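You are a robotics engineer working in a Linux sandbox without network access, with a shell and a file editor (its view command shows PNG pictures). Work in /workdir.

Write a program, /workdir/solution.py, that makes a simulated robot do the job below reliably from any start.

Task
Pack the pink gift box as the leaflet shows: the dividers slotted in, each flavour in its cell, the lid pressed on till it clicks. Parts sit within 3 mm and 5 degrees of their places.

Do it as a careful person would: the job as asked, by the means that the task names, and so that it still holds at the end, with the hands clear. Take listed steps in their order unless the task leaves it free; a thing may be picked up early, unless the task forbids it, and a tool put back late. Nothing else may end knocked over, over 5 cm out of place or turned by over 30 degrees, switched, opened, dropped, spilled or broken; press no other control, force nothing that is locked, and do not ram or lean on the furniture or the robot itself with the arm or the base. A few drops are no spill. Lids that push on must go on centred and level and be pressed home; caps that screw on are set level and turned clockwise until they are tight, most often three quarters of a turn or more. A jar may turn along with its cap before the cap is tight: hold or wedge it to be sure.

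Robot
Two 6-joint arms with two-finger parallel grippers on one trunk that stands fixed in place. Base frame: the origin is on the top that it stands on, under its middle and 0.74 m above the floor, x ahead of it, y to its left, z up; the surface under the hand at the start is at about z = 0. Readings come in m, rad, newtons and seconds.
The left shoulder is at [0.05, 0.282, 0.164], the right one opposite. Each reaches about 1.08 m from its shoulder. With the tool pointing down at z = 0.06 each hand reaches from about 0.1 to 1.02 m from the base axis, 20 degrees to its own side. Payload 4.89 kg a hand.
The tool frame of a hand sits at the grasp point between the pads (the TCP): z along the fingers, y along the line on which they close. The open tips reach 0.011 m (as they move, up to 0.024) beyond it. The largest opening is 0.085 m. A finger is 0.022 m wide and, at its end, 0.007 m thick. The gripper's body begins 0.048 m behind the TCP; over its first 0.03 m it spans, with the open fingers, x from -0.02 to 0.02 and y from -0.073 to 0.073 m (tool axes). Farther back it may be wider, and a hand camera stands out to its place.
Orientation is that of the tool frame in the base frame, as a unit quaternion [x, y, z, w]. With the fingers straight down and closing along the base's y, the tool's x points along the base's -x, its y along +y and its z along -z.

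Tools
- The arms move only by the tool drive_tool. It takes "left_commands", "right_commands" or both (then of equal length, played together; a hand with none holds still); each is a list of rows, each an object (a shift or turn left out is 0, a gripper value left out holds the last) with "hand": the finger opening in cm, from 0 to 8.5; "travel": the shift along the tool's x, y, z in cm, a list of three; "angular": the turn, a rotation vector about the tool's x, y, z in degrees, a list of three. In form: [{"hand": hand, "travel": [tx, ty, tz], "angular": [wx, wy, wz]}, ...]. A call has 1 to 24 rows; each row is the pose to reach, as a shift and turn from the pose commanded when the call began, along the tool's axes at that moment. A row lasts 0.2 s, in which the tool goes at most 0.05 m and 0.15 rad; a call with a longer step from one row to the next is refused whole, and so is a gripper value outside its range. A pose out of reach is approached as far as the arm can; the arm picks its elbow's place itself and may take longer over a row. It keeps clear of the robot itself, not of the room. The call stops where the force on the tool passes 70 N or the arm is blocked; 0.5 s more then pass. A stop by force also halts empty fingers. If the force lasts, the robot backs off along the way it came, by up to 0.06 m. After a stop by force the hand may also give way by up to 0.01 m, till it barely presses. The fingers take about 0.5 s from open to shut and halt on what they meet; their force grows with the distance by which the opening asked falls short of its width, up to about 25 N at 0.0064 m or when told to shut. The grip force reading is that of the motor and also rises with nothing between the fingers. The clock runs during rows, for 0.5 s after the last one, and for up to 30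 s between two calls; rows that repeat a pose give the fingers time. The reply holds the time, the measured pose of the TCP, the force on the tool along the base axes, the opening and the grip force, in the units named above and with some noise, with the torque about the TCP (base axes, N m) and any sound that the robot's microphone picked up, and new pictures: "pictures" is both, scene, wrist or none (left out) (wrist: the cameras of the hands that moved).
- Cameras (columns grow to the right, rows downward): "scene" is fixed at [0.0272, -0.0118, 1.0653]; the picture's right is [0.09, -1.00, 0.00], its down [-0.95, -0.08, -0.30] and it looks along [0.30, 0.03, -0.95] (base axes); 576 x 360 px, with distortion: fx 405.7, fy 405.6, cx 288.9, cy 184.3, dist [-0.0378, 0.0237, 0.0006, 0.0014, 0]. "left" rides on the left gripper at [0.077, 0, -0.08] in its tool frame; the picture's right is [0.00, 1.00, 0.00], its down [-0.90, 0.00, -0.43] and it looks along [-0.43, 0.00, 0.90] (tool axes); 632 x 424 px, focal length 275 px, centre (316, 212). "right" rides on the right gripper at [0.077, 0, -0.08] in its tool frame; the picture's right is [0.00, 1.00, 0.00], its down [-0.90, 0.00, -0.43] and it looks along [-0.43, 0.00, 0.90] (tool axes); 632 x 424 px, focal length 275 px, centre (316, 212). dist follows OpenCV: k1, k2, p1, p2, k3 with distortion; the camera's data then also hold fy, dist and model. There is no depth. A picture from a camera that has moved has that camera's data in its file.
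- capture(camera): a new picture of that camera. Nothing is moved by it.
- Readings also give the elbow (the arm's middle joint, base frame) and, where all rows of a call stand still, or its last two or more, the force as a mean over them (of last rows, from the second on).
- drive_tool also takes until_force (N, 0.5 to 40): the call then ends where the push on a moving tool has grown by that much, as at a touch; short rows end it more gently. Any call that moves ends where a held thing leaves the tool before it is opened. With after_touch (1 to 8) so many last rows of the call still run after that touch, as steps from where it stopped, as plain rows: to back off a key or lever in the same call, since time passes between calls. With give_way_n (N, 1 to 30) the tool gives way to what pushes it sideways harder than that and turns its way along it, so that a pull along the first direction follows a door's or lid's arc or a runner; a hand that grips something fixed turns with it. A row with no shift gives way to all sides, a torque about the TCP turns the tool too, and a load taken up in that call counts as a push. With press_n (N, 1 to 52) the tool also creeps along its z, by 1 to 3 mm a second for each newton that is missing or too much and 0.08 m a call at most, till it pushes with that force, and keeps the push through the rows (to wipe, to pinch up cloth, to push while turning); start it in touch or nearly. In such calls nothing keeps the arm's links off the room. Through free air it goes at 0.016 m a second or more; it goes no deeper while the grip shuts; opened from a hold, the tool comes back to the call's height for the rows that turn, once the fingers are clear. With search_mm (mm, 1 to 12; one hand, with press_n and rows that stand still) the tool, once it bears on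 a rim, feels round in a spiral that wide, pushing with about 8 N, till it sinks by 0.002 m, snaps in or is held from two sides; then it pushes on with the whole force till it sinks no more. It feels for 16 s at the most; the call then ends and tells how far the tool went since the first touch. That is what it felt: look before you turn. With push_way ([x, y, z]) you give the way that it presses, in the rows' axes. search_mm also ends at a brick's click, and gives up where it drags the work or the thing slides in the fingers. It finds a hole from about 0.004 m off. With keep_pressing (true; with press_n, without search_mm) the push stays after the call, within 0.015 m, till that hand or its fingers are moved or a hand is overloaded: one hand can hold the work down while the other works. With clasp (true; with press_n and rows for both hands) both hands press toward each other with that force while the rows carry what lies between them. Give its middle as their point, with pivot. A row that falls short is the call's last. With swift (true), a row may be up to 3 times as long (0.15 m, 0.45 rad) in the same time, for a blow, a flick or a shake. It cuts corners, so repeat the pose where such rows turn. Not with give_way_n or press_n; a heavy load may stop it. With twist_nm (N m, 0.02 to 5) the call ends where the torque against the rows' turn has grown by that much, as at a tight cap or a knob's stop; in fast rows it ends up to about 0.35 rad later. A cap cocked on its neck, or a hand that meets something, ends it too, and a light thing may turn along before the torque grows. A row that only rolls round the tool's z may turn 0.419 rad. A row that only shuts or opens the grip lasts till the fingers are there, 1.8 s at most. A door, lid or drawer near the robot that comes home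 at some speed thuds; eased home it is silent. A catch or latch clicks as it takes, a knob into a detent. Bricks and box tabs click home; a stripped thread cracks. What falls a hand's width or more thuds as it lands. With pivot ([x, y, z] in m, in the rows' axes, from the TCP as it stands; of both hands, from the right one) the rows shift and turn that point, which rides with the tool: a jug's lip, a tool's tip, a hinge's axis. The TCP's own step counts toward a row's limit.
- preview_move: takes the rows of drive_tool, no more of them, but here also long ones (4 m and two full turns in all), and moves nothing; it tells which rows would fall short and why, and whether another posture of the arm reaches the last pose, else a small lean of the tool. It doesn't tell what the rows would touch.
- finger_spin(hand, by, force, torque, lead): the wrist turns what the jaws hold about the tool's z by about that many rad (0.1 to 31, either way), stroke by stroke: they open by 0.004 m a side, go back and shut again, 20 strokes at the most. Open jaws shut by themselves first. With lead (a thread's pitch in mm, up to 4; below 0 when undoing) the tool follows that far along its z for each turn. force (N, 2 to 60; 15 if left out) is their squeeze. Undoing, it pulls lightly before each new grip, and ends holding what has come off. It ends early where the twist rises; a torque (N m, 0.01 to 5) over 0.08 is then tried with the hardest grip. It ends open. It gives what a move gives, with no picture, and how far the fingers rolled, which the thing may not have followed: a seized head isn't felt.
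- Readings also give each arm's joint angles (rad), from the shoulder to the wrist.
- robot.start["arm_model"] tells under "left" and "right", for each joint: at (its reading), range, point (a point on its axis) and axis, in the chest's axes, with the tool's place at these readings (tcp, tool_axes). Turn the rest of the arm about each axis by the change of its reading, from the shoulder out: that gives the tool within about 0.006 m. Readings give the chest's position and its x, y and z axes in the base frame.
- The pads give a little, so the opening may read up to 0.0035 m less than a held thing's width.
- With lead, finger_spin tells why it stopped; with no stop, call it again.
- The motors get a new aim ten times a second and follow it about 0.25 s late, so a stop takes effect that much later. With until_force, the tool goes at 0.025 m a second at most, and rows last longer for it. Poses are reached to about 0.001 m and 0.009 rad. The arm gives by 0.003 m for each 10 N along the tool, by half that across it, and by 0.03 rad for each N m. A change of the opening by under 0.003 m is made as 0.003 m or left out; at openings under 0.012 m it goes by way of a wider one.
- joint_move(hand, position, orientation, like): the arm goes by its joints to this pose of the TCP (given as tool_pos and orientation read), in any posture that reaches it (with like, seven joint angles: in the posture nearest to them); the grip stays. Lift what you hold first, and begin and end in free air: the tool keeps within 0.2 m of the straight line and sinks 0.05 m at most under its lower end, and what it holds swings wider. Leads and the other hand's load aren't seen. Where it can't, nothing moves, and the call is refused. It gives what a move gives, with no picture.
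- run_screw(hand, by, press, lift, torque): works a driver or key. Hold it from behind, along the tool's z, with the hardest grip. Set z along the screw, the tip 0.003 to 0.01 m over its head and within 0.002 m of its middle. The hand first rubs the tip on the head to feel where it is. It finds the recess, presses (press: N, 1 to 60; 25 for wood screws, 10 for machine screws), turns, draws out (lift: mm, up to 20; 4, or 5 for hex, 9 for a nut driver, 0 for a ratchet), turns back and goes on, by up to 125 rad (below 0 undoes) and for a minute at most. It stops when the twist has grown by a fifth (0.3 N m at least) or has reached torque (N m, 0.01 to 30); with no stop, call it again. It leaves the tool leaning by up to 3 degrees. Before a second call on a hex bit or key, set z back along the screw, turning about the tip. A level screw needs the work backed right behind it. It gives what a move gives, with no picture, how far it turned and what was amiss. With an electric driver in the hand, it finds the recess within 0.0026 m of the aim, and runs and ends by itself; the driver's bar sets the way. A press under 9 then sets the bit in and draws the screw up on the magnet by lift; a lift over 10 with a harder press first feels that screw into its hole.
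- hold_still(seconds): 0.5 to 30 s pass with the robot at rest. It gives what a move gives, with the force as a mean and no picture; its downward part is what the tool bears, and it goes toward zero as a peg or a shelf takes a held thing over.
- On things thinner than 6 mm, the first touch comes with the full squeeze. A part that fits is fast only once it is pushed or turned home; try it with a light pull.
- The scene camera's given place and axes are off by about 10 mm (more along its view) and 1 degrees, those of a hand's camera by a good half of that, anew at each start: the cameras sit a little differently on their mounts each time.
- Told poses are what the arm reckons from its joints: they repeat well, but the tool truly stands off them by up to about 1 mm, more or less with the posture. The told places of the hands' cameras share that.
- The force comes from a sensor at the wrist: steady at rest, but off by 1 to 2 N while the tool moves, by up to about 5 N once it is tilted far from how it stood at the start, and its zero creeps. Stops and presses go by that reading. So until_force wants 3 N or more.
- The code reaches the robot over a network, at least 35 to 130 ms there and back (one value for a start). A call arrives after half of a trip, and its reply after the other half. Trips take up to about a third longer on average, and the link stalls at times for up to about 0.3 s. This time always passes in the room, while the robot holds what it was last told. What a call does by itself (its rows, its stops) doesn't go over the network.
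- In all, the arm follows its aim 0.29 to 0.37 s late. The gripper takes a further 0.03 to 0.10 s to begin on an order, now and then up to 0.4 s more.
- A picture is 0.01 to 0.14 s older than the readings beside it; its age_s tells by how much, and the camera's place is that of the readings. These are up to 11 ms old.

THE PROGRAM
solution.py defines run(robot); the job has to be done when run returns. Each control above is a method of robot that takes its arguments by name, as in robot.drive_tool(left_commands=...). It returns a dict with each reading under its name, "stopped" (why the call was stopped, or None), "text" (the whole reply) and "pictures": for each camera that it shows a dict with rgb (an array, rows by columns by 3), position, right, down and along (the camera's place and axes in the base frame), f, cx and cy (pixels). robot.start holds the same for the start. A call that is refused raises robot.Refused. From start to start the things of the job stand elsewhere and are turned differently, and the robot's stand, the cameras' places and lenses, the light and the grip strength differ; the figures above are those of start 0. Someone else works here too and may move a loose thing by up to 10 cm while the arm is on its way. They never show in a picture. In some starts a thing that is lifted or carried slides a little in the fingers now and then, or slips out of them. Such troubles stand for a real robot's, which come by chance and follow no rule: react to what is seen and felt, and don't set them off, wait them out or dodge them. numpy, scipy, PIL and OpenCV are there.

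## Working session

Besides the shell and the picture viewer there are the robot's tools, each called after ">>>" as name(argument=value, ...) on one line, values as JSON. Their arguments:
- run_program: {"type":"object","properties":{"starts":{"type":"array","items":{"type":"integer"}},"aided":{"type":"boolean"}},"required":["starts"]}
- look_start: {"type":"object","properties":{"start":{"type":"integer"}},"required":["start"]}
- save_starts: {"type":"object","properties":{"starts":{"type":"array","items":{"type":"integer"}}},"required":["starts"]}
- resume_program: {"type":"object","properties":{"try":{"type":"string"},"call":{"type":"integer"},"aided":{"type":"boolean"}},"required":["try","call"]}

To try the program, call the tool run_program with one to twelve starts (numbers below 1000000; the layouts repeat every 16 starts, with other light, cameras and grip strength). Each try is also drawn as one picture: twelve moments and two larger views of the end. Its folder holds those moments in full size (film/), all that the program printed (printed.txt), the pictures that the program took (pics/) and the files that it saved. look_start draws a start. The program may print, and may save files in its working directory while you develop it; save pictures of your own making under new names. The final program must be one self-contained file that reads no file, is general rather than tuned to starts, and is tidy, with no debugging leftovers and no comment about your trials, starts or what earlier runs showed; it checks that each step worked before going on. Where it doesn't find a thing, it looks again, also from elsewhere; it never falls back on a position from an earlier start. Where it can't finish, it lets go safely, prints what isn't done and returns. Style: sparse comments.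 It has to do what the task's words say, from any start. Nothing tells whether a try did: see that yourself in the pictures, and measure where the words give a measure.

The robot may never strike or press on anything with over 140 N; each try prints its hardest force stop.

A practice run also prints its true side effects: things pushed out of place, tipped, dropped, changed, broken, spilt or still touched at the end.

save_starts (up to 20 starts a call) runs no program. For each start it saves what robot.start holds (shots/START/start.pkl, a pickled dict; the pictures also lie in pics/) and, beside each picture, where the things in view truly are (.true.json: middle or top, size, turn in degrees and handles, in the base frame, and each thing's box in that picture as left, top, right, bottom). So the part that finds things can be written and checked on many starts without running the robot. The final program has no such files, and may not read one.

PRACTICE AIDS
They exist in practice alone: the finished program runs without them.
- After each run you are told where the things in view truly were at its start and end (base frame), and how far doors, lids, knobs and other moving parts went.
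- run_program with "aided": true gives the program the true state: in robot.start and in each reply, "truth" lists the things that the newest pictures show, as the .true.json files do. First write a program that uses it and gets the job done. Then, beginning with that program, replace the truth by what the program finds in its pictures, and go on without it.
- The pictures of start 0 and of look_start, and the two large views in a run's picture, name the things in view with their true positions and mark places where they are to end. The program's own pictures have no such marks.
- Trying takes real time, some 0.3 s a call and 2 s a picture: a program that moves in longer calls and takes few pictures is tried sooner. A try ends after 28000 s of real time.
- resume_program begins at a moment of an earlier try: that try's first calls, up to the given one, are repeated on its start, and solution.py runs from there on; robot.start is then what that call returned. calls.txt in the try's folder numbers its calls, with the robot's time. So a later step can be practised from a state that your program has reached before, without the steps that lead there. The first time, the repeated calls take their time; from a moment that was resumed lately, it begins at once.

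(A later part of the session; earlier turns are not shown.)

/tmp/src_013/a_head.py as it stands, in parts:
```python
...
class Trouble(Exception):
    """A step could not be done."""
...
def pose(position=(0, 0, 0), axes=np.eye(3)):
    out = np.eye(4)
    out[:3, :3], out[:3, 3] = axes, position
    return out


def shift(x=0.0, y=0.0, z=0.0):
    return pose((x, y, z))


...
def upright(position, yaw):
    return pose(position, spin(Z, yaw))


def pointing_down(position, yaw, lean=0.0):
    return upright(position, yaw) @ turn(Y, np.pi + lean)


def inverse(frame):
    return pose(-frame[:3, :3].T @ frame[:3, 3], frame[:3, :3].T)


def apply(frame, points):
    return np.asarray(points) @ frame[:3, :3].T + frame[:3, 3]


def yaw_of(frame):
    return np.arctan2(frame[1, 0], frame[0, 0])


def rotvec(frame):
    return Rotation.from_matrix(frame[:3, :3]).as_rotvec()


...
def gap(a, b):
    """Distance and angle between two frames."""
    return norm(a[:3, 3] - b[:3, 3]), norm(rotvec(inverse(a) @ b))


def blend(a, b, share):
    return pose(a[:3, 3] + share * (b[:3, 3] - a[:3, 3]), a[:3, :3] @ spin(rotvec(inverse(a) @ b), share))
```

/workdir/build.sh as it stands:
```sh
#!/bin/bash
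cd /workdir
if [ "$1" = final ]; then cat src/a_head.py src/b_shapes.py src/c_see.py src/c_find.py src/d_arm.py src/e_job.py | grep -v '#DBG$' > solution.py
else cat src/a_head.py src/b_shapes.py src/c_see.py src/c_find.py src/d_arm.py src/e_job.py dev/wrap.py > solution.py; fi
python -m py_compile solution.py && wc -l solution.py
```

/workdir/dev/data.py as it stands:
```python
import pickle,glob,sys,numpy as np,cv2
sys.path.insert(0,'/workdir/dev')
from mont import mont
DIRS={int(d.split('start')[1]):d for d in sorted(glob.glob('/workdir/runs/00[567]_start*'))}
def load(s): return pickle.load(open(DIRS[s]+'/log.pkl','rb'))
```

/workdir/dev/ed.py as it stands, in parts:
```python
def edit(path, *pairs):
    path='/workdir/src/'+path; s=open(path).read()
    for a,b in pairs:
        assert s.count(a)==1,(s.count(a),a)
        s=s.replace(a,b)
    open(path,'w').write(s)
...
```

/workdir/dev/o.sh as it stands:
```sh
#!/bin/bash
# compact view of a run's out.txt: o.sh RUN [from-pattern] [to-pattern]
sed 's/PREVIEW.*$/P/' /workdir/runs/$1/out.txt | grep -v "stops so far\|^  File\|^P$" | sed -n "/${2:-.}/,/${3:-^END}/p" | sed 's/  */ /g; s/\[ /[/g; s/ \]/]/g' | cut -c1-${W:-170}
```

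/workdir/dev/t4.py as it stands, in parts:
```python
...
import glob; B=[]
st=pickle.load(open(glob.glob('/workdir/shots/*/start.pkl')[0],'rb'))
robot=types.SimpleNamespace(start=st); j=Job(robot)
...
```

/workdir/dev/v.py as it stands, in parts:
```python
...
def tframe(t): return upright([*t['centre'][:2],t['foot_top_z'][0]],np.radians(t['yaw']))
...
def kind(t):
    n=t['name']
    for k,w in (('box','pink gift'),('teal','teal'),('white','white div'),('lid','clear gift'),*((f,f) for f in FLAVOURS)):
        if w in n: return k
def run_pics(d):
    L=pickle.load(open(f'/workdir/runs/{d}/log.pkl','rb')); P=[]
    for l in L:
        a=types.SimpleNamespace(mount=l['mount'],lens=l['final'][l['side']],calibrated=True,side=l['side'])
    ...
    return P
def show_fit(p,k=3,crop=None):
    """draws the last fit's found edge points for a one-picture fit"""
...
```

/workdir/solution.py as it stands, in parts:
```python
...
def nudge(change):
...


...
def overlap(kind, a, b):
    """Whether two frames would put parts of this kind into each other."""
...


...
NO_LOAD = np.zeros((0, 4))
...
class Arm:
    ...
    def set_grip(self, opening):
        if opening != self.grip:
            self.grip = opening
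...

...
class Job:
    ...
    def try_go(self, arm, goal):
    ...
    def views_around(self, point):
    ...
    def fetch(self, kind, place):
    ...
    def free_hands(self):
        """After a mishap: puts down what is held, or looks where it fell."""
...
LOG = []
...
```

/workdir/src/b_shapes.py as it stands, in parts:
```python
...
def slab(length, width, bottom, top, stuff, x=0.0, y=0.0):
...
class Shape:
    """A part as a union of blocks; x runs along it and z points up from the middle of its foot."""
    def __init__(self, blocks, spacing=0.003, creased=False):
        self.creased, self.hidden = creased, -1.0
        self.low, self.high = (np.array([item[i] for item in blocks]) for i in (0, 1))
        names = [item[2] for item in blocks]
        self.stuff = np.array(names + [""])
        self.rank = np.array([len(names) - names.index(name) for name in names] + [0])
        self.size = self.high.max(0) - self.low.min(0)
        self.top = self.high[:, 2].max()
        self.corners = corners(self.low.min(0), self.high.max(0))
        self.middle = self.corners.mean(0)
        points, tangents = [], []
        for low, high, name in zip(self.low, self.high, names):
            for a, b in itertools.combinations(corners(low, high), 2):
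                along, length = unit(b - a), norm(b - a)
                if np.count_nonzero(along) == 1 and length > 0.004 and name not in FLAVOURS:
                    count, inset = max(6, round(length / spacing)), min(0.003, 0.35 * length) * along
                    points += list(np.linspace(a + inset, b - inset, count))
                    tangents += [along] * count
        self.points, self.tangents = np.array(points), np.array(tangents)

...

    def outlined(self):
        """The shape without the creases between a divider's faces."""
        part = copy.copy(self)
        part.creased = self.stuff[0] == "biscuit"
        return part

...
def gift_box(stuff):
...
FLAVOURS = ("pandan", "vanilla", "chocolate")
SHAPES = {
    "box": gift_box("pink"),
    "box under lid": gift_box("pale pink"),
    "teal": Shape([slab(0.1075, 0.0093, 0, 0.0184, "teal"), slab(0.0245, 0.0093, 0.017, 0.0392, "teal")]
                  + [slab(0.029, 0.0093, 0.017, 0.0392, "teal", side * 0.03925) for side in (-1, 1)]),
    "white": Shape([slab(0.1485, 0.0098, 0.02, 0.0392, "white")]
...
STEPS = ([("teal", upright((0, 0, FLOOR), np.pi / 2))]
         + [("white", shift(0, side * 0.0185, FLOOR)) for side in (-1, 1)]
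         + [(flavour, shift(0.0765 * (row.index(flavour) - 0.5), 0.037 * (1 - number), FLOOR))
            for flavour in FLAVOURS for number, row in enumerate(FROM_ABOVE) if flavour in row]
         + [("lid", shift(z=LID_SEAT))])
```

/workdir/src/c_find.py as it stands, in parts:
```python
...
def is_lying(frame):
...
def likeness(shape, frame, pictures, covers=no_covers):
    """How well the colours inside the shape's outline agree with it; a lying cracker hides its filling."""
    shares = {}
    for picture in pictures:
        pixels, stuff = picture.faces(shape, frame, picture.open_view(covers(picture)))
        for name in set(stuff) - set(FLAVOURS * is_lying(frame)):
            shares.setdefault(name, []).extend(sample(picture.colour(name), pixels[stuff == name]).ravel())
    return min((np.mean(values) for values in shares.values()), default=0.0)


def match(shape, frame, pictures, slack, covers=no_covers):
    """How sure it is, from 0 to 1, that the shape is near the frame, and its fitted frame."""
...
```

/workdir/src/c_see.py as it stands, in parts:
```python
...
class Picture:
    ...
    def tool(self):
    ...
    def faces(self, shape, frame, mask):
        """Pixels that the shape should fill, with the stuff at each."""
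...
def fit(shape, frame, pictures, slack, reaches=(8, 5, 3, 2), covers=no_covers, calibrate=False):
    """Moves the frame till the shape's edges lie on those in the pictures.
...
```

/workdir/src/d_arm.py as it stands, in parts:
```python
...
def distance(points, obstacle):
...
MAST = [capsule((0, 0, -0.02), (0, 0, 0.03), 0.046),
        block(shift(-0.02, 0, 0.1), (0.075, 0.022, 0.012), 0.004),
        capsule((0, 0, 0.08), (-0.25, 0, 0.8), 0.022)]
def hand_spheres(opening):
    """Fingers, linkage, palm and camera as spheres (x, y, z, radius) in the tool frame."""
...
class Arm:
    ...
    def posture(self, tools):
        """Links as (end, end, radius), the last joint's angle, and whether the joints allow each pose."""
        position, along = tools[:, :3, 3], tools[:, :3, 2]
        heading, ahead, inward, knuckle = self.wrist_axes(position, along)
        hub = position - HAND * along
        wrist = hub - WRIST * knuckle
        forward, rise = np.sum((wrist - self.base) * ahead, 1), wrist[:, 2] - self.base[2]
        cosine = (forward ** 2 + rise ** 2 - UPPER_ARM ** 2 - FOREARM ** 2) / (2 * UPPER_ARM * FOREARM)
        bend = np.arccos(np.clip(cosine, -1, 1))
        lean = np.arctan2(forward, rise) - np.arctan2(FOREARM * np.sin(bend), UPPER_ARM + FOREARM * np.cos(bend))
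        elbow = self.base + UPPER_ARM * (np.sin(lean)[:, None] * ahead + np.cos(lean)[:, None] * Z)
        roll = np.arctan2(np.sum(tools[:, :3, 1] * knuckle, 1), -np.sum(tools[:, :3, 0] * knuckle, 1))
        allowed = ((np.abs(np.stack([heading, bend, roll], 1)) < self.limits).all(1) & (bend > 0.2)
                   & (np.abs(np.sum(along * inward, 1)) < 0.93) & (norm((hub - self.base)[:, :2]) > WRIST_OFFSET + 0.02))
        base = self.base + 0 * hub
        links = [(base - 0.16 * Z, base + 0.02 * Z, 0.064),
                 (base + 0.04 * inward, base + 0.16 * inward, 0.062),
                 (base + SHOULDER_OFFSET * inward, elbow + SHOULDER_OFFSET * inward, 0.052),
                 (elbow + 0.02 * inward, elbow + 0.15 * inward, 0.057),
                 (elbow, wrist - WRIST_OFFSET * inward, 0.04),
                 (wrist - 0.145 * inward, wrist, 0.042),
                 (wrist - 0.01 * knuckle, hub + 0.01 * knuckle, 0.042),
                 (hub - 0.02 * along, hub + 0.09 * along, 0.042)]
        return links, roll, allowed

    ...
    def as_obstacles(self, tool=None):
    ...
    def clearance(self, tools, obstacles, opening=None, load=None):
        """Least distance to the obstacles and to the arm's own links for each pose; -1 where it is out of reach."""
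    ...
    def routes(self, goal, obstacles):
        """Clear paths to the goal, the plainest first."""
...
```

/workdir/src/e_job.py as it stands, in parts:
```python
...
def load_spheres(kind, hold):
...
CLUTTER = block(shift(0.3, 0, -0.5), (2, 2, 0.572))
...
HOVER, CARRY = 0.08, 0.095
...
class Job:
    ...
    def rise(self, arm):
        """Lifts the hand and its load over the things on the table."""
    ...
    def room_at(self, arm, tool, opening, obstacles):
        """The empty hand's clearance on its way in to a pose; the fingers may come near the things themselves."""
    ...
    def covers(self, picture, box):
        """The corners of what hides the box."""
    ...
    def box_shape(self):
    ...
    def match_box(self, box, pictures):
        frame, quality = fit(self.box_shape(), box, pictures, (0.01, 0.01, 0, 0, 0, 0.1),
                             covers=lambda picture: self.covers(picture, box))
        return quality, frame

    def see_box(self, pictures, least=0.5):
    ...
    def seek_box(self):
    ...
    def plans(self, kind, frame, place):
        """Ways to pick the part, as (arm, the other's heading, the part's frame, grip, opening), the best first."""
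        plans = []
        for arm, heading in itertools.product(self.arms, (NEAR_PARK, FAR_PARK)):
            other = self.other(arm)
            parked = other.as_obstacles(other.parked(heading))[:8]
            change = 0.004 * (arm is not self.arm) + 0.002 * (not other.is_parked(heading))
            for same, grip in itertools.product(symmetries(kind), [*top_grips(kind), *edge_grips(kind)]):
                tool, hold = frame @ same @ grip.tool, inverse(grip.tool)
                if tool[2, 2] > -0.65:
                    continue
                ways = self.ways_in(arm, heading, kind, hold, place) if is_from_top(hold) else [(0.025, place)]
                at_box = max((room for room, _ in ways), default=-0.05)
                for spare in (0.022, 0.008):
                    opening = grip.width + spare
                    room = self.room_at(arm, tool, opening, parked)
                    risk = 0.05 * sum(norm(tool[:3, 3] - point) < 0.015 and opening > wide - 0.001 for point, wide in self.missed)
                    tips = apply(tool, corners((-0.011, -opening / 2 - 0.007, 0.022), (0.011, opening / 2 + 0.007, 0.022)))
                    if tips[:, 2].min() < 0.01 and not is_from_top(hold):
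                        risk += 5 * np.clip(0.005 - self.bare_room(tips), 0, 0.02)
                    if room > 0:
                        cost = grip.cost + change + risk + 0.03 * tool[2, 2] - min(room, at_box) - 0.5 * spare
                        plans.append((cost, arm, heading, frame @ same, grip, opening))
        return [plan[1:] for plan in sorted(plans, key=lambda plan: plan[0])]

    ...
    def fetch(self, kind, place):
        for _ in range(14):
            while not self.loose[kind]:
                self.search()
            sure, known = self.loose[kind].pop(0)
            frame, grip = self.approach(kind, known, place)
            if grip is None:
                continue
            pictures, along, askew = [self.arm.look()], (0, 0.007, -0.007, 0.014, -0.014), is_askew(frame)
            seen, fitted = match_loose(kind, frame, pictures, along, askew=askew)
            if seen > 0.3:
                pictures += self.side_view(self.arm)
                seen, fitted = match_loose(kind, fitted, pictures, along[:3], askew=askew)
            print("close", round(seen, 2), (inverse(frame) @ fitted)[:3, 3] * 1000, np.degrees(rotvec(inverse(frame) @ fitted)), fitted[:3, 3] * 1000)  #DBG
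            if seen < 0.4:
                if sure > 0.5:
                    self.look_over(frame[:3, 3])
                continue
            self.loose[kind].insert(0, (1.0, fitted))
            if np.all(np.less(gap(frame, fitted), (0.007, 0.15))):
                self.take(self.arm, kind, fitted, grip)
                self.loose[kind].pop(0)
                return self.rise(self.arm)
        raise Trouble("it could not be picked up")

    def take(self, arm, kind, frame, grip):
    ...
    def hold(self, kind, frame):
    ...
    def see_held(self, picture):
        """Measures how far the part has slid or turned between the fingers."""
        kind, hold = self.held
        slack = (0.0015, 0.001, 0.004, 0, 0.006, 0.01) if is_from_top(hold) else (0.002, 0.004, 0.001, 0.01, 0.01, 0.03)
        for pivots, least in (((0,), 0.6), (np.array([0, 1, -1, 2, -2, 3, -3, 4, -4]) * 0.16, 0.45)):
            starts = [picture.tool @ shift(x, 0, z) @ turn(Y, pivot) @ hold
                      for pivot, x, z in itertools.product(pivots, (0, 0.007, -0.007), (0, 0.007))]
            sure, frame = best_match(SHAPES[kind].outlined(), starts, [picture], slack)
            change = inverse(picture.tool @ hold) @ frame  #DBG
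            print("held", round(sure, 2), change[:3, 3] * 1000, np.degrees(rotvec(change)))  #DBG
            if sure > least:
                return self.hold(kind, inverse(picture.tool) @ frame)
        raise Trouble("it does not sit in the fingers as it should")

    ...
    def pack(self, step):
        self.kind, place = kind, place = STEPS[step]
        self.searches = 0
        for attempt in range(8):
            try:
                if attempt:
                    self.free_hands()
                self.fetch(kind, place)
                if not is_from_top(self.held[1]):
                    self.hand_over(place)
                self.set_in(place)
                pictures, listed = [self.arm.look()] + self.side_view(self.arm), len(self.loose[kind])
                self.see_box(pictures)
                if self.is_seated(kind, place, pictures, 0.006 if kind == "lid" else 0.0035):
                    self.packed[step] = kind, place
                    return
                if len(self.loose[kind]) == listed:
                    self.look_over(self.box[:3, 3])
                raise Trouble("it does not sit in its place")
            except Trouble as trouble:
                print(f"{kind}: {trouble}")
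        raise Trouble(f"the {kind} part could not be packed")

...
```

View /tmp/a.png

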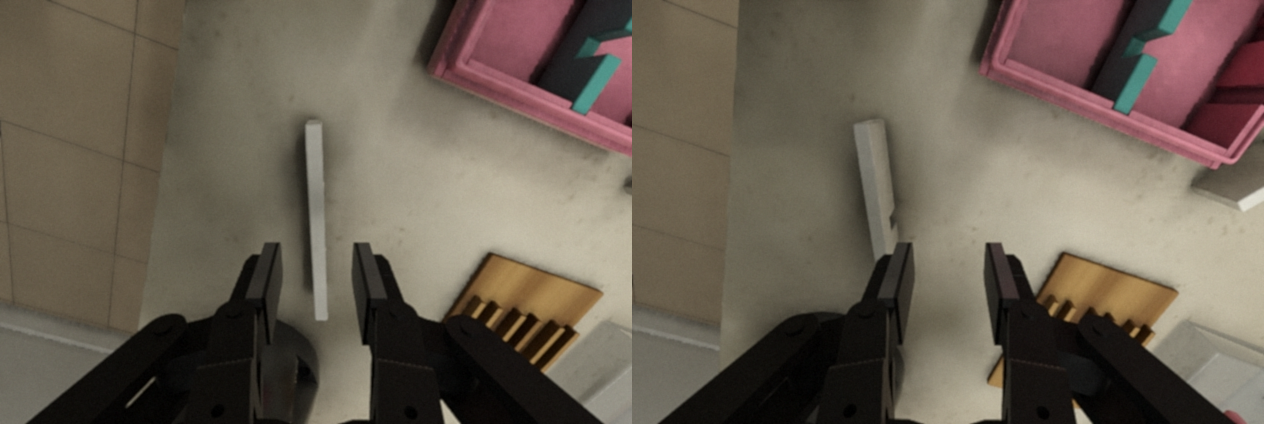

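```bash
cd /workdir/dev && cat t4.py | head -30; cat > k13.py <<'EOF'
from v import *
import pickle
st=pickle.load(open('/workdir/shots/4/start.pkl','rb')) if os.path.exists('/workdir/shots/4/start.pkl') else None
print(st is not None, os.listdir('/workdir/shots'))
R=types.SimpleNamespace(start=st)
j=Job(R); r,l=j.arms
P=run_pics('016_start4'); L=P[24].log
r.aim=L['aims'][0]; r.grip=0.0317; l.grip=0.0
k,h=L['held']; j.arm=l; j.hold(k,h)
f=upright((0.06878,-0.23031,0),yaw_of(P[23].log['aims'][1])+np.pi)
pick=f@inverse(h); print(pick[:3,3],np.degrees(yaw_of(pick)))
names=['base','shoulder','upper','elbow','fore','w1','w2','w3']
def rep(T):
    links,_,_=l.posture(T[None]); out=[]
    balls=np.vstack([hand_spheres(0.0),l.load]); pts=apply(T,balls[:,:3]); nh=len(hand_spheres(0.0))
    for n,ob in zip(names[:4],r.as_obstacles()[:4]):
        d=distance(pts,ob)-balls[:,3]
        dl=[(distance(np.linspace(a[0],b[0],8),ob)-rad).min() for a,b,rad in links]
        out.append(f'{n}: hand {d[:nh].min()*1000:.0f}({d[:nh].argmin()}) load {d[nh:].min()*1000:.0f} link {min(dl)*1000:.0f}({names[np.argmin(dl)]})')
    print((T[:3,3]*1000).round(0),'%.0f'%np.degrees(yaw_of(T)),' | '.join(out[1:3]))
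rep(pick)
l.aim=shift(z=CARRY)@pick; rep(l.aim)
obs=MAST+L['leaflet']+[CLUTTER]+r.as_obstacles()
path=next(l.routes(L['aims'][1],obs))
for T in path[::2]: rep(T)
for a,b,rad in r.posture(r.aim[None])[0]: print(a[0]*1000,b[0]*1000,rad)
EOF
python k13.py
```

```text
from v import *
# offline check of the planner on logged states, and of the veiled box
for s in (11,2,10):
    P=run_pics(f'012_start{s}'); p=P[17]; box=p.log['box']
    sure,b=match(SHAPES['box under lid'],box,[p],(0.01,0.01,0,0,0,0.1),covers=[apply(p.tool@p.log['held'][1],SHAPES['lid'].corners)])
    print(s,match.last,(b-box)[:2,3]*1000,np.degrees(yaw_of(inverse(box)@b)))
import glob; B=[]
st=pickle.load(open(glob.glob('/workdir/shots/*/start.pkl')[0],'rb'))
robot=types.SimpleNamespace(start=st); j=Job(robot)
cal=pickle.load(open('cal.pkl','rb'))
for s in (1,13,10):
    arms,P,T=pics(s,cal); V=[p for p in P if p.name=='survey']
    j.box=tframe([t for t in T if kind(t)=='box'][0]); foot,width=find_leaflet(V); j.overview=V
    j.leaflet=[block(foot @ shift(0, 0.05, 0.155), (max(0.43 - width / 2, 0.22), 0.055, 0.16))]
    j.bare=cv2.distanceTransform((plan_view(V, lambda p: p.colour('white'), 0.0, WORK_MIDDLE, WORK_RADIUS) > 0.4).astype(np.uint8), cv2.DIST_L2, 5) * CELL; B.append(np.clip(j.bare*6000+60*(j.bare>0),0,255).astype(np.uint8))
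    j.loose={k:[] for k in TOP_GRIPS}; t0=time.time(); j.note(V); print('note',time.time()-t0)
    for k,place in STEPS[::2]+STEPS[-1:]:
        it=j.loose[k].pop(0); t0=time.time(); pl=j.plans(k,it[1],place)
        print(k,len(pl),[(a.side,h,round(g.cost,3),round(o,3),(f@g.tool)[:2,3]*1000) for a,h,f,g,o in pl[:3]],'%.1f'%(time.time()-t0))
        a,h,f,g,o=pl[0]
        if not is_from_top(inverse(g.tool)):
            j.arm=a; a.grip=0.; j.hold(k,inverse(g.tool)); t0=time.time(); m=j.meetings(place)
            print('  meet',len(m),[(t[:3,3],t[:3,2],(f@g.tool)[:3,2],g.cost) for t,f,g in m[:2]],time.time()-t0); a.load=NO_LOAD; j.held=None
        j.loose[k].insert(0,it)
    t0=time.time(); print([ (f[:2,3]) for f in j.free_spots('white')[:3]],[ (f[:2,3]) for f in j.free_spots('lid')[:3]],time.time()-t0)
cv2.imwrite('/tmp/a.png',np.hstack(B))
True ['3', '8', '5', '9', '2', '11', '13', '6', '14', '7', '0', '10', '15', '12', '4', '1']
[ 0.06 -0.21  0.04] 109.94238579482429
[  62. -211.   40.] 110 shoulder: hand 57(1) load 83 link 60(w3) | upper: hand 67(1) load 97 link 70(w3)
[  62. -211.  135.] 110 shoulder: hand 69(0) load 17 link 99(w3) | upper: hand 75(0) load 34 link 81(w3)
[  62. -211.  135.] 110 shoulder: hand 69(0) load 17 link 99(w3) | upper: hand 75(0) load 34 link 81(w3)
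[  75. -191.  135.] 120 shoulder: hand 76(0) load 21 link 105(w3) | upper: hand 84(0) load 31 link 89(w3)
[  89. -170.  135.] 129 shoulder: hand 84(0) load 29 link 112(w3) | upper: hand 95(0) load 45 link 100(w3)
[ 103. -150.  135.] 139 shoulder: hand 95(0) load 50 link 122(w3) | upper: hand 108(0) load 73 link 113(w3)
[ 116. -129.  135.] 149 shoulder: hand 103(15) load 82 link 133(w3) | upper: hand 115(15) load 107 link 128(w2)
[ 130. -109.  135.] 159 shoulder: hand 109(15) load 118 link 146(w3) | upper: hand 125(15) load 144 link 145(w2)
[144. -89. 135.] 169 shoulder: hand 120(15) load 156 link 161(w3) | upper: hand 138(15) load 182 link 163(w2)
[157. -68. 135.] 180 shoulder: hand 135(15) load 187 link 178(w3) | upper: hand 155(15) load 211 link 182(w2)
[  60.1 -420.     4. ] [  60.1 -420.   184. ] 0.064
[  91.34 -395.01  164.  ] [ 185.04 -320.06  164.  ] 0.062
[ 167.86 -333.8   164.  ] [ 198.88 -372.58  586.09] 0.052
[ 106.74 -446.29  586.09] [ 208.25 -365.08  586.09] 0.057
[  91.12 -458.78  586.09] [ 330.84 -758.47  666.  ] 0.04
[ 322.25 -765.34  666.  ] [ 435.48 -674.76  666.  ] 0.042
[ 429.23 -666.95  666.  ] [ 504.19 -760.66  666.  ] 0.042
[ 497.95 -752.85  686.  ] [ 497.95 -752.85  576.  ] 0.042
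```

View /workdir/runs/016_start4/film/05_163s.png

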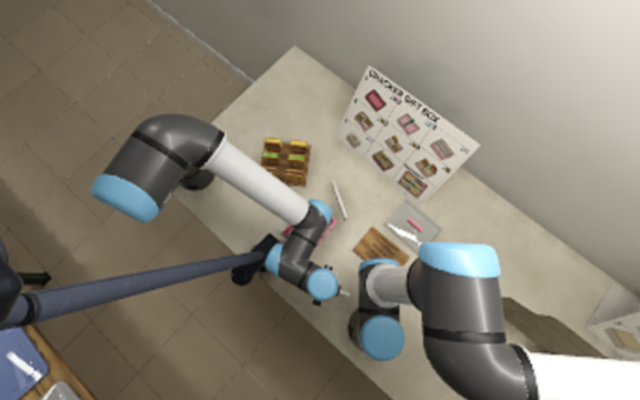

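```bash
cd /workdir && cat src/a_head.py > solution.py && cat >> solution.py <<'EOF'
def run(robot):
    np.set_printoptions(precision=2, suppress=True, linewidth=200)
    r = robot.start
    T = pose(r['left_tool_pos'], Rotation.from_quat(r['left_orientation']).as_matrix())
    print(T[:3,3]*1000, np.degrees(yaw_of(T)), r['right_joint angles'], r['left_joint angles'])
    G = pointing_down((0.157,-0.068,0.135), 0)
    aim = T
    for s in np.linspace(0,0.55,12)[1:]:
        N = blend(T, G, s); d = inverse(aim) @ N; aim = N
        row = dict(travel=(100*d[:3,3]).tolist(), angular=np.degrees(rotvec(d)).tolist())
        r = robot.drive_tool(left_commands=[row]*3)
        print(np.array(r['left_tool_pos'])*1000, '%.0f'%np.degrees(yaw_of(N)), r['left_force'], r['left_ft_torque'], [k for k in r if 'leant' in k])
EOF
```

```text
(no output)
```

>>> resume_program(try="016_start4", call=110)

```text
start 4: the program ran to its end; ended at 180 s after 11 calls; force stops 0; side effects: gift long0 is still touched; picture: runs/017_start4/film.png
truly, at the start (base frame, m): pink gift box middle [0.179, -0.05, 0.023], turned 180.0 degrees; short teal divider middle [0.449, 0.003, 0.02], turned -42.0 degrees; long white divider middle [0.069, -0.229, 0.02], turned 112.0 degrees; long white divider middle [0.324, -0.063, 0.02], turned 59.0 degrees; pandan filled cracker middle [0.278, 0.228, 0.039], turned -56.0 degrees; vanilla filled cracker middle [0.326, 0.261, 0.039], turned -56.0 degrees; chocolate filled cracker middle [0.23, 0.196, 0.039], turned -56.0 degrees; pandan filled cracker middle [0.332, 0.149, 0.039], turned -56.0 degrees; vanilla filled cracker middle [0.38, 0.182, 0.039], turned -56.0 degrees; chocolate filled cracker middle [0.284, 0.116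, 0.039], turned -56.0 degrees; clear gift box lid middle [0.419, -0.32, 0.032], turned 88.0 degrees; gift box leaflet middle [0.609, -0.09, 0.133], turned -90.0 degrees; drink middle [0.395, -0.515, 0.02], turned -90.0 degrees; cracker rack middle [0.305, 0.189, 0.012], turned -56.0 degrees; divider rack middle [0.275, -0.295, 0.01], turned -90.0 degrees; snack box left lid wing middle [0.379, -0.665, 0.146], turned to 0.0 degrees (shut 90.0, open 0.0)
truly, at the end (base frame, m): pink gift box middle [0.179, -0.05, 0.023], turned 180.0 degrees; short teal divider middle [0.179, -0.05, 0.024], turned -90.0 degrees; long white divider middle [0.131, -0.142, 0.113], turned 150.0 degrees; long white divider middle [0.324, -0.063, 0.02], turned 59.0 degrees; vanilla filled cracker middle [0.326, 0.261, 0.039], turned -56.0 degrees; vanilla filled cracker middle [0.38, 0.182, 0.039], turned -56.0 degrees; clear gift box lid middle [0.419, -0.32, 0.032], turned 88.0 degrees; snack box tuck flap middle [0.379, -0.79, 0.248], turned to 0.0 degrees (shut 90.0, open 0.0); divider rack middle [0.275, -0.295, 0.01], turned -90.0 degrees; snack box lid middle [0.379, -0.79, 0.143], turned to 0.0 degrees (shut 90.0, open 0.0); snack box left lid wing middle [0.379, -0.665, 0.146], turned to 0.0 degrees (shut 90.0, open 0.0); snack box right lid wing middle [0.379, -0.914, 0.146], turned to 0.0 degrees (shut 90.0, open 0.0); cracker rack middle [0.305, 0.189, 0.012], turned -56.0 degrees; snack box back wall middle [0.379, -0.79, 0.036], turned to 90.0 degrees (shut 90.0, open 0.0); snack box left wall top middle [0.305, -0.686, 0.071], turned to 90.0 degrees (shut 90.0, open 0.0); snack box right wall top middle [0.305, -0.894, 0.071], turned to 90.0 degrees (shut 90.0, open 0.0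)
truly, parts that move: snack box left lid wing turns from 90 (shut) to 0 (open) degrees: 0 at the start, 0 to 0 on the way, 0 at the end; snack box tuck flap turns from 90 (shut) to 0 (open) degrees: 0 at the start, 0 to 0 on the way, 0 at the end; snack box lid turns from 90 (shut) to 0 (open) degrees: 0 at the start, 0 to 0 on the way, 0 at the end; snack box right lid wing turns from 90 (shut) to 0 (open) degrees: 0 at the start, 0 to 0 on the way, 0 at the end; snack box back wall turns from 90 (shut) to 0 (open) degrees: 90 at the start, 90 to 90 on the way, 90 at the end; snack box left wall top turns from 90 (shut) to 0 (open) degrees: 90 at the start, 90 to 90 on the way, 90 at the end; snack box right wall top turns from 90 (shut) to 0 (open) degrees: 90 at the start, 90 to 90 on the way, 90 at the end
[  60.2 -210.7  135.9] 111.8568230811687 [-0.894, 0.12, 0.0, 1.246, 1.367, 1.571, 0.005] [1.356, 0.403, 0.0, 1.635, 2.037, 1.571, 0.169]
[  64.8 -203.5  135.6] 115 [-0.9, 0.1, -0.5] [0.11, 0.0, -0.03] []
[  69.6 -196.5  134.9] 119 [0.1, -0.5, -0.3] [0.09, 0.01, 0.0] ['the right upper arm leant on something, up to 5 N']
[  74.4 -189.3  135.5] 122 [-0.3, -0.6, -0.4] [0.09, -0.05, 0.01] []
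[  79.2 -182.1  135.4] 125 [-0.1, -0.7, -0.7] [0.11, -0.02, 0.01] []
[  83.9 -174.6  135. ] 129 [-0.7, -0.4, -0.5] [0.08, -0.1, 0.02] []
[  88.9 -168.1  134.8] 132 [0.1, -0.8, -0.3] [0.13, 0.0, 0.01] []
[  94.  -160.6  134.4] 136 [-0.4, 0.1, -0.8] [-0.01, -0.06, -0.01] []
[  98.7 -153.5  134.3] 139 [-0.4, -0.5, -0.3] [0.08, -0.06, 0.02] []
[ 103.9 -146.5  134.6] 143 [-0.4, -0.6, -0.5] [0.1, -0.06, 0.02] []
[ 108.1 -139.6  134. ] 146 [-0.3, -0.8, -0.6] [0.13, -0.04, 0.01] []
[ 113.1 -132.3  134. ] 149 [-0.6, -0.8, -0.5] [0.12, -0.09, 0.01] []
```

```bash
cd /workdir/dev && cat > k14.py <<'EOF'
from v import *
P=run_pics('016_start4'); ims=[]
for i in (89,90,43,53):
    p=P[i]; j=Job.__new__(Job); j.packed=p.log['packed']; j.held=p.log['held']; j.kind=j.held[0]
    t=[t for t in p.log['truth'] if kind(t)=='box'][0]
    s,f=j.match_box(p.log['box'],[p]); print(i,p.name,s,f[:2,3]*1000,p.log['box'][:2,3]*1000,t['centre'])
    ims.append(show_fit(p,2,(166,466,20,300)))
cv2.imwrite('/tmp/a.png',np.vstack([np.hstack(ims[:2]),np.hstack(ims[2:])])[...,::-1])
EOF
python k14.py
```

```text
89 bring 0.8437868514383595 [183.1  -51.18] [179.33 -51.07] [0.18, -0.05, 0.023]
90 bring 0.8522534452790462 [179.23 -50.8 ] [183.1  -51.18] [0.18, -0.05, 0.023]
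43 bring 0.7057883401949938 [179.24 -51.19] [179.37 -51.1 ] [0.18, -0.05, 0.023]
53 bring 0.7021494174438292 [179.76 -51.07] [178.99 -51.06] [0.18, -0.05, 0.023]
```

View /tmp/a.png

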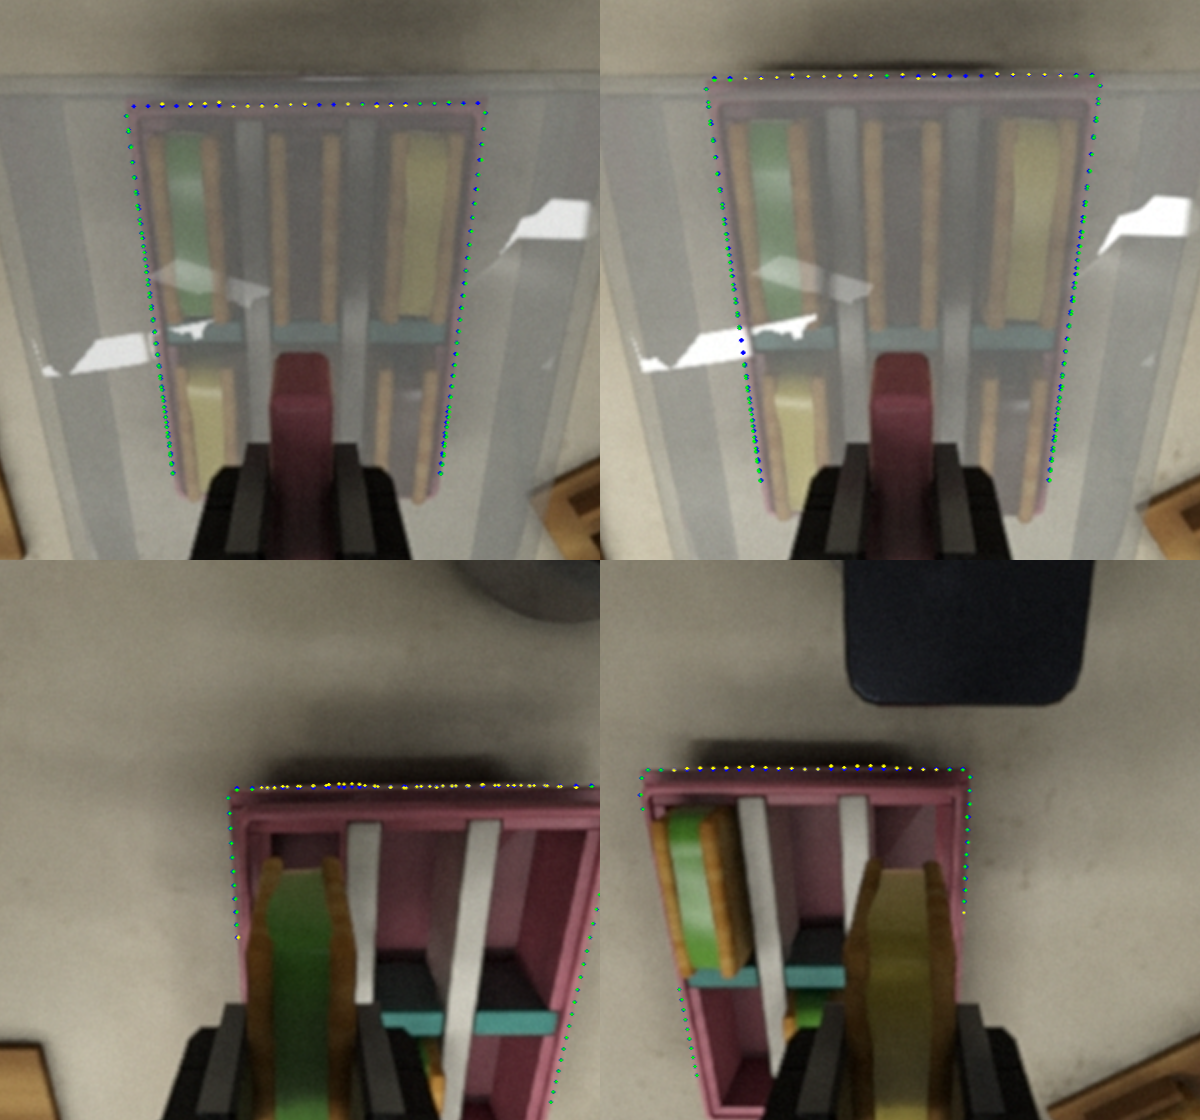

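```bash
cd /workdir/dev && cat > k15.py <<'EOF'
from v import *
import v
D=[]
for d in sorted(glob.glob('/workdir/runs/01[356]_start*')):
    try: P=run_pics(d.split('/')[-1])
    except Exception: continue
    for i,p in enumerate(P):
        if len(p.log['packed'])==9 and p.name in('bring','pack'):
            Q=[p] if p.name=='bring' else P[i:i+2]
            t=[t for q in Q for t in q.log['truth'] if kind(t)=='box']
            if t: D.append((d[-11:],i,Q,tframe(t[0])))
    del P
A=gift_box('pale pink')
blocks=[slab(0.156, 0.1151, 0.042, 0.0438, 'pale pink'), slab(0.1641, 0.1231, 0.0321, 0.0328, 'pale pink'),slab(0.1537, 0.1127, 0, 0.042, 'pale pink')]
B=Shape([slab(0.0093,0.024,0.0438,0.0442,'teal',0,y) for y in(-.037,0,.037)]+blocks,spacing=0.003)
def f(shape,Q,start,reaches=(8,5,3,2)):
    j=Job.__new__(Job); j.packed=Q[0].log['packed']; j.held=Q[0].log['held']
    return fit(shape,start,Q,(0.01,0.01,0,0,0,0.1),reaches,covers=lambda p:j.covers(p,start))
for name,sh,re in (('A',A,(8,5,3,2)),('Anear',A,(3,3,2)),('B',B,(8,5,3,2))):
  for off in (0,0.003,-0.003):
    R=[]
    for d,i,Q,T in D:
        b=Q[0].log['box']; s=pose(T[:3,3],b[:3,:3])@shift(off); s[2,3]=0
        g,q=f(sh,Q,s,re); R.append([*((g[:3,3]-T[:3,3])@b[:3,:3])[:2]*1000,q,Q[0].name=='bring'])
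    R=np.array(R)
    for m in (1,0):
        r=R[R[:,3]==m]; print(name,off,'bring' if m else 'after',len(r),'n>1.5:',(abs(r[:,0])>1.5).sum(),'rms',np.sqrt((r[:,:2]**2).mean(0)),'q',np.percentile(r[:,2],[0,10,50]))
EOF
python k15.py
```

```text
A 0 bring 26 n>1.5: 4 rms [1.13 0.97] q [0.63 0.79 0.93]
A 0 after 12 n>1.5: 2 rms [1.81 0.93] q [0.5  0.7  0.75]
A 0.003 bring 26 n>1.5: 5 rms [1.32 0.97] q [0.64 0.81 0.93]
A 0.003 after 12 n>1.5: 2 rms [1.95 0.93] q [0.49 0.6  0.75]
A -0.003 bring 26 n>1.5: 5 rms [1.11 0.97] q [0.63 0.72 0.93]
A -0.003 after 12 n>1.5: 1 rms [1.49 0.93] q [0.48 0.52 0.74]
Anear 0 bring 26 n>1.5: 2 rms [0.83 0.97] q [0.64 0.76 0.93]
Anear 0 after 12 n>1.5: 0 rms [0.82 0.93] q [0.48 0.51 0.75]
Anear 0.003 bring 26 n>1.5: 24 rms [3.02 0.97] q [0.4  0.65 0.76]
Anear 0.003 after 12 n>1.5: 6 rms [2.74 0.93] q [0.43 0.47 0.62]
Anear -0.003 bring 26 n>1.5: 22 rms [2.79 0.97] q [0.51 0.58 0.72]
Anear -0.003 after 12 n>1.5: 6 rms [2.37 0.93] q [0.42 0.45 0.64]
B 0 bring 26 n>1.5: 4 rms [1.13 1.01] q [0.68 0.72 0.91]
B 0 after 12 n>1.5: 2 rms [1.8  0.92] q [0.43 0.63 0.7 ]
B 0.003 bring 26 n>1.5: 5 rms [1.33 1.01] q [0.6  0.71 0.86]
B 0.003 after 12 n>1.5: 2 rms [1.94 0.93] q [0.44 0.51 0.71]
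B -0.003 bring 26 n>1.5: 5 rms [1.21 1.01] q [0.64 0.66 0.92]
B -0.003 after 12 n>1.5: 1 rms [1.48 0.92] q [0.41 0.45 0.68]
```

```bash
cd /workdir && W=200 dev/o.sh 016_start2 '== chocolate' 'END' | grep -v '^noted\|^box\|held 0' | tail -42; grep -h "gripped 0.0[12]" runs/016_start2/out.txt | head -8
```

```text
== chocolate
plan chocolate right 0.9 0.0 0.0429 [334.94 167.53 6.41]
[64/356] [65/359] close 0.87 [-0.46 0.58 0.96] [0.16 0.06 -0.02] [334.29 167.14 7.37]
gripped 0.0212 8.4 [-0.45 -0.71 0.4]
chocolate: it does not sit in the fingers as it should
plan chocolate right 0.9 0.0 0.0429 [220. 60. 0.]
[67/381] [68/384] close 0.96 [2.04 0.27 0.13] [-0.1 -0.22 0.1] [222.04 60.27 0.13]
gripped 0.0212 8.4 [-0.28 -0.41 0.09]
chocolate: it does not sit in the fingers as it should
plan chocolate right 0.9 0.0 0.0429 [220. 60. 0.]
[71/410] [72/413] close 0.95 [-0.49 -0.19 0.09] [0.04 -0.15 0.3] [219.51 59.81 0.09]
gripped 0.0212 8.6 [-0.35 -0.45 0.3]
 ODD 420 drive_tool [('heard', 'thud')]
STOP stopped in row 4 (right hand): the held thing left the tool; the commanded pose is now the measured one []
chocolate: it slipped out of the fingers
[73/424] [74/427] [75/430] noted lid [(0.99, [0.495, -0.412, 0.0], '')]
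plan chocolate right 0.9 0.0 0.0429 [218.03 27.91 0.04]
[76/435] [77/438] close 0.99 [0.94 0.19 0.1] [0.13 -0.15 0.16] [217.07 27.96 0.14]
gripped 0.0212 8.6 [-0.26 -0.31 0.02]
chocolate: it does not sit in the fingers as it should
plan chocolate right 0.9 0.0 0.0429 [220. 60. 0.]
[79/460] [80/463] close 0.97 [0.05 -0.15 0.64] [-0.02 -0.05 -0.05] [220.05 59.85 0.64]
gripped 0.0212 8.6 [-0.05 -0.59 -0.18]
STOP stopped in row 3 (right hand): the held thing left the tool; the commanded pose is now the measured one []
chocolate: it slipped out of the fingers
[81/473] [82/476] [83/479] noted lid [(0.99, [0.495, -0.412, 0.0], '')]
plan chocolate right 0.9 0.0 0.0429 [215.97 62.32 0.02]
[84/484] [85/487] close 0.99 [0.76 -0. 0.06] [0.21 -0.1 0.13] [216.74 62.34 0.07]
gripped 0.0212 9.4 [-0.45 -0.43 0.13]
chocolate: it does not sit in the fingers as it should
plan chocolate right 0.9 0.0 0.0429 [220. 60. 0.]
[87/509] [88/512] close 0.99 [1.97 -0.52 0.11] [0.1 -0.17 0.19] [221.97 59.48 0.11]
gripped 0.0212 8.9 [-0.08 -0.68 0.53]
chocolate: it does not sit in the fingers as it should
plan chocolate right 0.9 0.0 0.0429 [220. 60. 0.]
[90/534] [91/537] close 0.97 [0.12 -0.37 0.06] [0.21 -0.04 0.5] [220.12 59.63 0.06]
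gripped 0.0212 8.4 [-0.43 -0.46 0.31]
STOP stopped in row 3 (right hand): the held thing left the tool; the commanded pose is now the measured one []
chocolate: it slipped out of the fingers
Stopped, as the chocolate part could not be packed. Not packed: chocolate, lid.
[92/547] [93/550] [94/553] noted lid [(0.99, [0.495, -0.412, 0.0], '')]
END cpu 48 real 1099
gripped 0.01 21.4 [-0.11  0.07  0.5 ]
gripped 0.01 21.7 [-0.19 -0.32  0.38]
gripped 0.01 21.8 [-0.05 -0.28  0.04]
gripped 0.0212 8.5 [-0.15 -0.26  0.26]
gripped 0.0212 8.4 [-0.08  0.1   0.23]
gripped 0.0212 8.3 [-0.27 -0.43  0.21]
gripped 0.0212 8.7 [-0.22 -0.33  0.12]
gripped 0.0212 8.5 [-0.52 -0.34  0.12]
```

```bash
cd /workdir/dev && python - <<'EOF'
from ed import *
edit('b_shapes.py',
('''        self.creased, self.hidden = creased, -1.0
''','''        self.creased, self.hidden, self.unchecked = creased, -1.0, ()
'''),
('''    def outlined(self):
        """The shape without the creases between a divider's faces."""
        part = copy.copy(self)
        part.creased = self.stuff[0] == "biscuit"
''','''    def in_hand(self):
        """The shape from close by, where a divider's creases are faint and a filling glares."""
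        part = copy.copy(self)
        part.creased, part.unchecked = self.stuff[0] == "biscuit", FLAVOURS
'''))
edit('c_find.py',
('''set(stuff) - set(FLAVOURS * is_lying(frame))''','''set(stuff) - set(FLAVOURS if is_lying(frame) else shape.unchecked)'''))
edit('d_arm.py',
('''(base + 0.04 * inward, base + 0.16 * inward, 0.062)''','''(base + 0.04 * inward, base + 0.15 * inward, 0.08)'''))
edit('e_job.py',
('''SHAPES[kind].outlined()''','''SHAPES[kind].in_hand()'''),
('''(((0,), 0.6), (np.array([0, 1, -1, 2, -2, 3, -3, 4, -4]) * 0.16, 0.45))''','''(((0,), 0.55), (np.array([0, 1, -1, 2, -2, 3, -3, 4, -4]) * 0.16, 0.35))'''),
('''        frame, quality = fit(self.box_shape(), box, pictures, (0.01, 0.01, 0, 0, 0, 0.1),
                             covers=lambda picture: self.covers(picture, box))
        return quality, frame
''','''        """How sure it is that the box is near this frame, and the fitted frame; a far shift has to fit clearly better."""
        near, far = (fit(self.box_shape(), box, pictures, (0.01, 0.01, 0, 0, 0, 0.1), reaches,
                         lambda picture: self.covers(picture, box)) for reaches in ((3, 3, 2), (8, 5, 3, 2)))
        frame, quality = near if gap(near[0], far[0])[0] > 0.002 and near[1] > far[1] - 0.08 else far
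        return quality, frame
'''),
('''                at_box = max((room for room, _ in ways), default=-0.05)
''','''                at_box = max((room for room, _ in ways), default=-0.05)
                lifted = arm.clearance([shift(z=CARRY) @ tool], MAST + parked, grip.width, load_spheres(kind, hold))[0]
'''),
('''                    room = self.room_at(arm, tool, opening, parked)
''','''                    room = min(self.room_at(arm, tool, opening, parked), lifted)
'''),
('''            self.rise(self.arm)
        raise Trouble("it does not go in")''','''            self.rise(self.arm)
            self.seek_box()
        raise Trouble("it does not go in")'''),
('''for attempt in range(8):''','''for attempt in range(12):'''))
EOF
cat > k16.py <<'EOF'
from v import *
# planner check on the logged first state of each layout, and in-hand scores
for d in sorted(glob.glob('/workdir/runs/01[56]_start*'))+['/workdir/runs/013_start1']:
    n=d.split('/')[-1]; s=int(n.split('start')[1]); P=run_pics(n)
    j=Job(types.SimpleNamespace(start=pickle.load(open(f'/workdir/shots/{s}/start.pkl','rb'))))
    l=[p.log for p in P if p.name=='fetch'][0]; j.box=l['box']; j.leaflet=l['leaflet']; j.loose={k:[x for x in v if x[0]>0.5] for k,v in l['loose'].items()}
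    j.bare=np.ones((581,581),np.float32); out=[]
    for k in j.loose:
        place=[pl for kk,pl in STEPS if kk==k][-1]
        for n_,it in enumerate(list(j.loose[k])):
            j.loose[k].pop(n_); pl=j.plans(k,it[1],place); j.loose[k].insert(n_,it)
            out.append(k[:2]+':'+(pl[0][0].side[0]+'f'*(pl[0][1]>2)+'%d'%len(pl) if pl else 'NONE'))
    hs=collections.defaultdict(list)
    for p in P:
        if p.name=='bring':
            k,h=p.log['held']; hs[k].append(max(match(SHAPES[k].in_hand(),p.tool@shift(0,0,z)@h,[p],(0.0015,0.001,0.004,0,0.006,0.01))[0] for z in(0,0.007)))
    print(n,*out,'| held min',*['%s %.2f'%(k[:2],min(v)) for k,v in hs.items()],flush=True)
EOF
time python k16.py
```

```text
015_start10 wh:r116 wh:r160 li:r80 pa:r64 pa:l56 va:l56 va:r64 ch:rf72 | held min te 0.72 wh 0.99 pa 0.79 va 0.67 ch 0.77 li 0.86
015_start13 wh:r160 wh:r160 li:r72 pa:r74 pa:r80 va:r80 va:r80 ch:r78 ch:rf56 | held min te 0.92 wh 0.96 pa 0.83 va 0.74 ch 0.75 li 0.95
015_start3 wh:r108 wh:r74 li:r64 pa:r76 pa:rf56 va:r72 va:r80 ch:rf40 ch:rf56 | held min te 0.91 wh 0.89 pa 0.81 va 0.71 ch 0.68 li 0.98
015_start8 wh:r150 wh:r160 li:r72 pa:r72 pa:rf44 va:rf56 va:r76 ch:r64 ch:rf42 | held min te 0.97 wh 0.88 pa 0.83 va 0.70 ch 0.75 li 0.98
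016_start0 wh:r136 wh:r134 li:r72 pa:r80 pa:rf68 va:r72 va:r80 ch:r72 ch:rf44 | held min te 0.93 wh 0.97 pa 0.78 va 0.78 ch 0.72 li 0.95
016_start11 wh:r144 wh:r126 li:r44 pa:rf59 pa:r80 va:r76 va:r80 ch:r74 | held min te 0.57 wh 0.78 pa 0.85 va 0.75 ch 0.59 li 0.99
016_start14 wh:r126 wh:r160 li:r72 pa:r80 pa:rf54 va:rf72 va:r80 ch:rf44 ch:r70 | held min te 0.90 wh 0.90 pa 0.80 va 0.73 ch 0.69 li 0.99
016_start2 wh:r118 wh:r156 li:r40 pa:r80 pa:r80 va:r80 va:r80 ch:r80 ch:r80 | held min te 0.91 wh 0.94 pa 0.72 va 0.71 ch 0.58
016_start4 wh:lf50 wh:r160 li:r72 pa:r78 pa:rf60 va:r72 va:r80 ch:r78 ch:rf60 | held min te 0.97 wh 0.89 pa 0.74 va 0.68 ch 0.65 li 0.96
016_start5 wh:r134 wh:r60 li:r80 pa:rf60 pa:rf44 va:r80 va:rf60 ch:rf60 | held min te 1.00 wh 0.93 pa 0.78 va 0.75 ch 0.80 li 0.99
016_start7 wh:r152 wh:r116 li:r72 pa:r78 pa:rf60 va:r76 va:r80 ch:rf60 ch:r78 | held min te 0.95 wh 0.79 pa 0.78 va 0.70 ch 0.61 li 0.88
016_start9 wh:r160 wh:r160 li:r44 pa:r72 pa:rf52 va:r80 va:rf68 ch:r64 ch:rf40 | held min te 0.98 wh 0.91 pa 0.75 va 0.69 ch 0.63 li 0.98
013_start1 wh:r140 wh:r128 li:r80 pa:r72 pa:r80 va:r72 va:r80 ch:r76 ch:rf56 | held min te 0.91 wh 0.80 pa 0.83 va 0.71 ch 0.75 li 0.97
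real	0m57.009s
user	0m55.678s
sys	0m1.430s
```

```bash
cd /workdir
cat > dev/drop.py <<'EOF'

def drop_all(self):
    rng = np.random.default_rng(int(self.box[0, 3] * 1e5))
    todo = [(k, f) for k, v in self.loose.items() for s, f in v if s > 0.6]
    for i in rng.permutation(len(todo)):
        kind, frame = todo[i]
        self.kind = kind; self.searches = 5
        self.loose[kind] = [(1.0, frame)] + [it for it in self.loose[kind] if not overlap(kind, frame, it[1])]
        print('==', kind)
        try:
            self.fetch(kind, [p for k, p in STEPS if k == kind][0])
            arm = self.arm
            far = rng.choice([0.004, 0.015, 0.04]); a = rng.uniform(0, 7)
            goal = shift(far * np.cos(a), far * np.sin(a), -0.015) @ arm.aim @ nudge(np.r_[0, 0, 0, rng.normal(0, 1, 3) * (0.04, 0.04, 0.03 + 5 * far)])
            self.try_go(arm, goal)
            fell = (arm.tool @ self.held[1])[:3, 3]
            self.held, arm.load = None, NO_LOAD
            arm.set_grip(0.085)
            pics = self.views_around(fell)
            for l in LOG[-len(pics):]: l['drop'] = kind, fell, i
        except Trouble as t:
            print('trouble', t)
            try: self.free_hands()
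            except Trouble: pass
Job.pack_all = drop_all
EOF
./build.sh && cat dev/drop.py >> solution.py
```

```text
1550 solution.py
```

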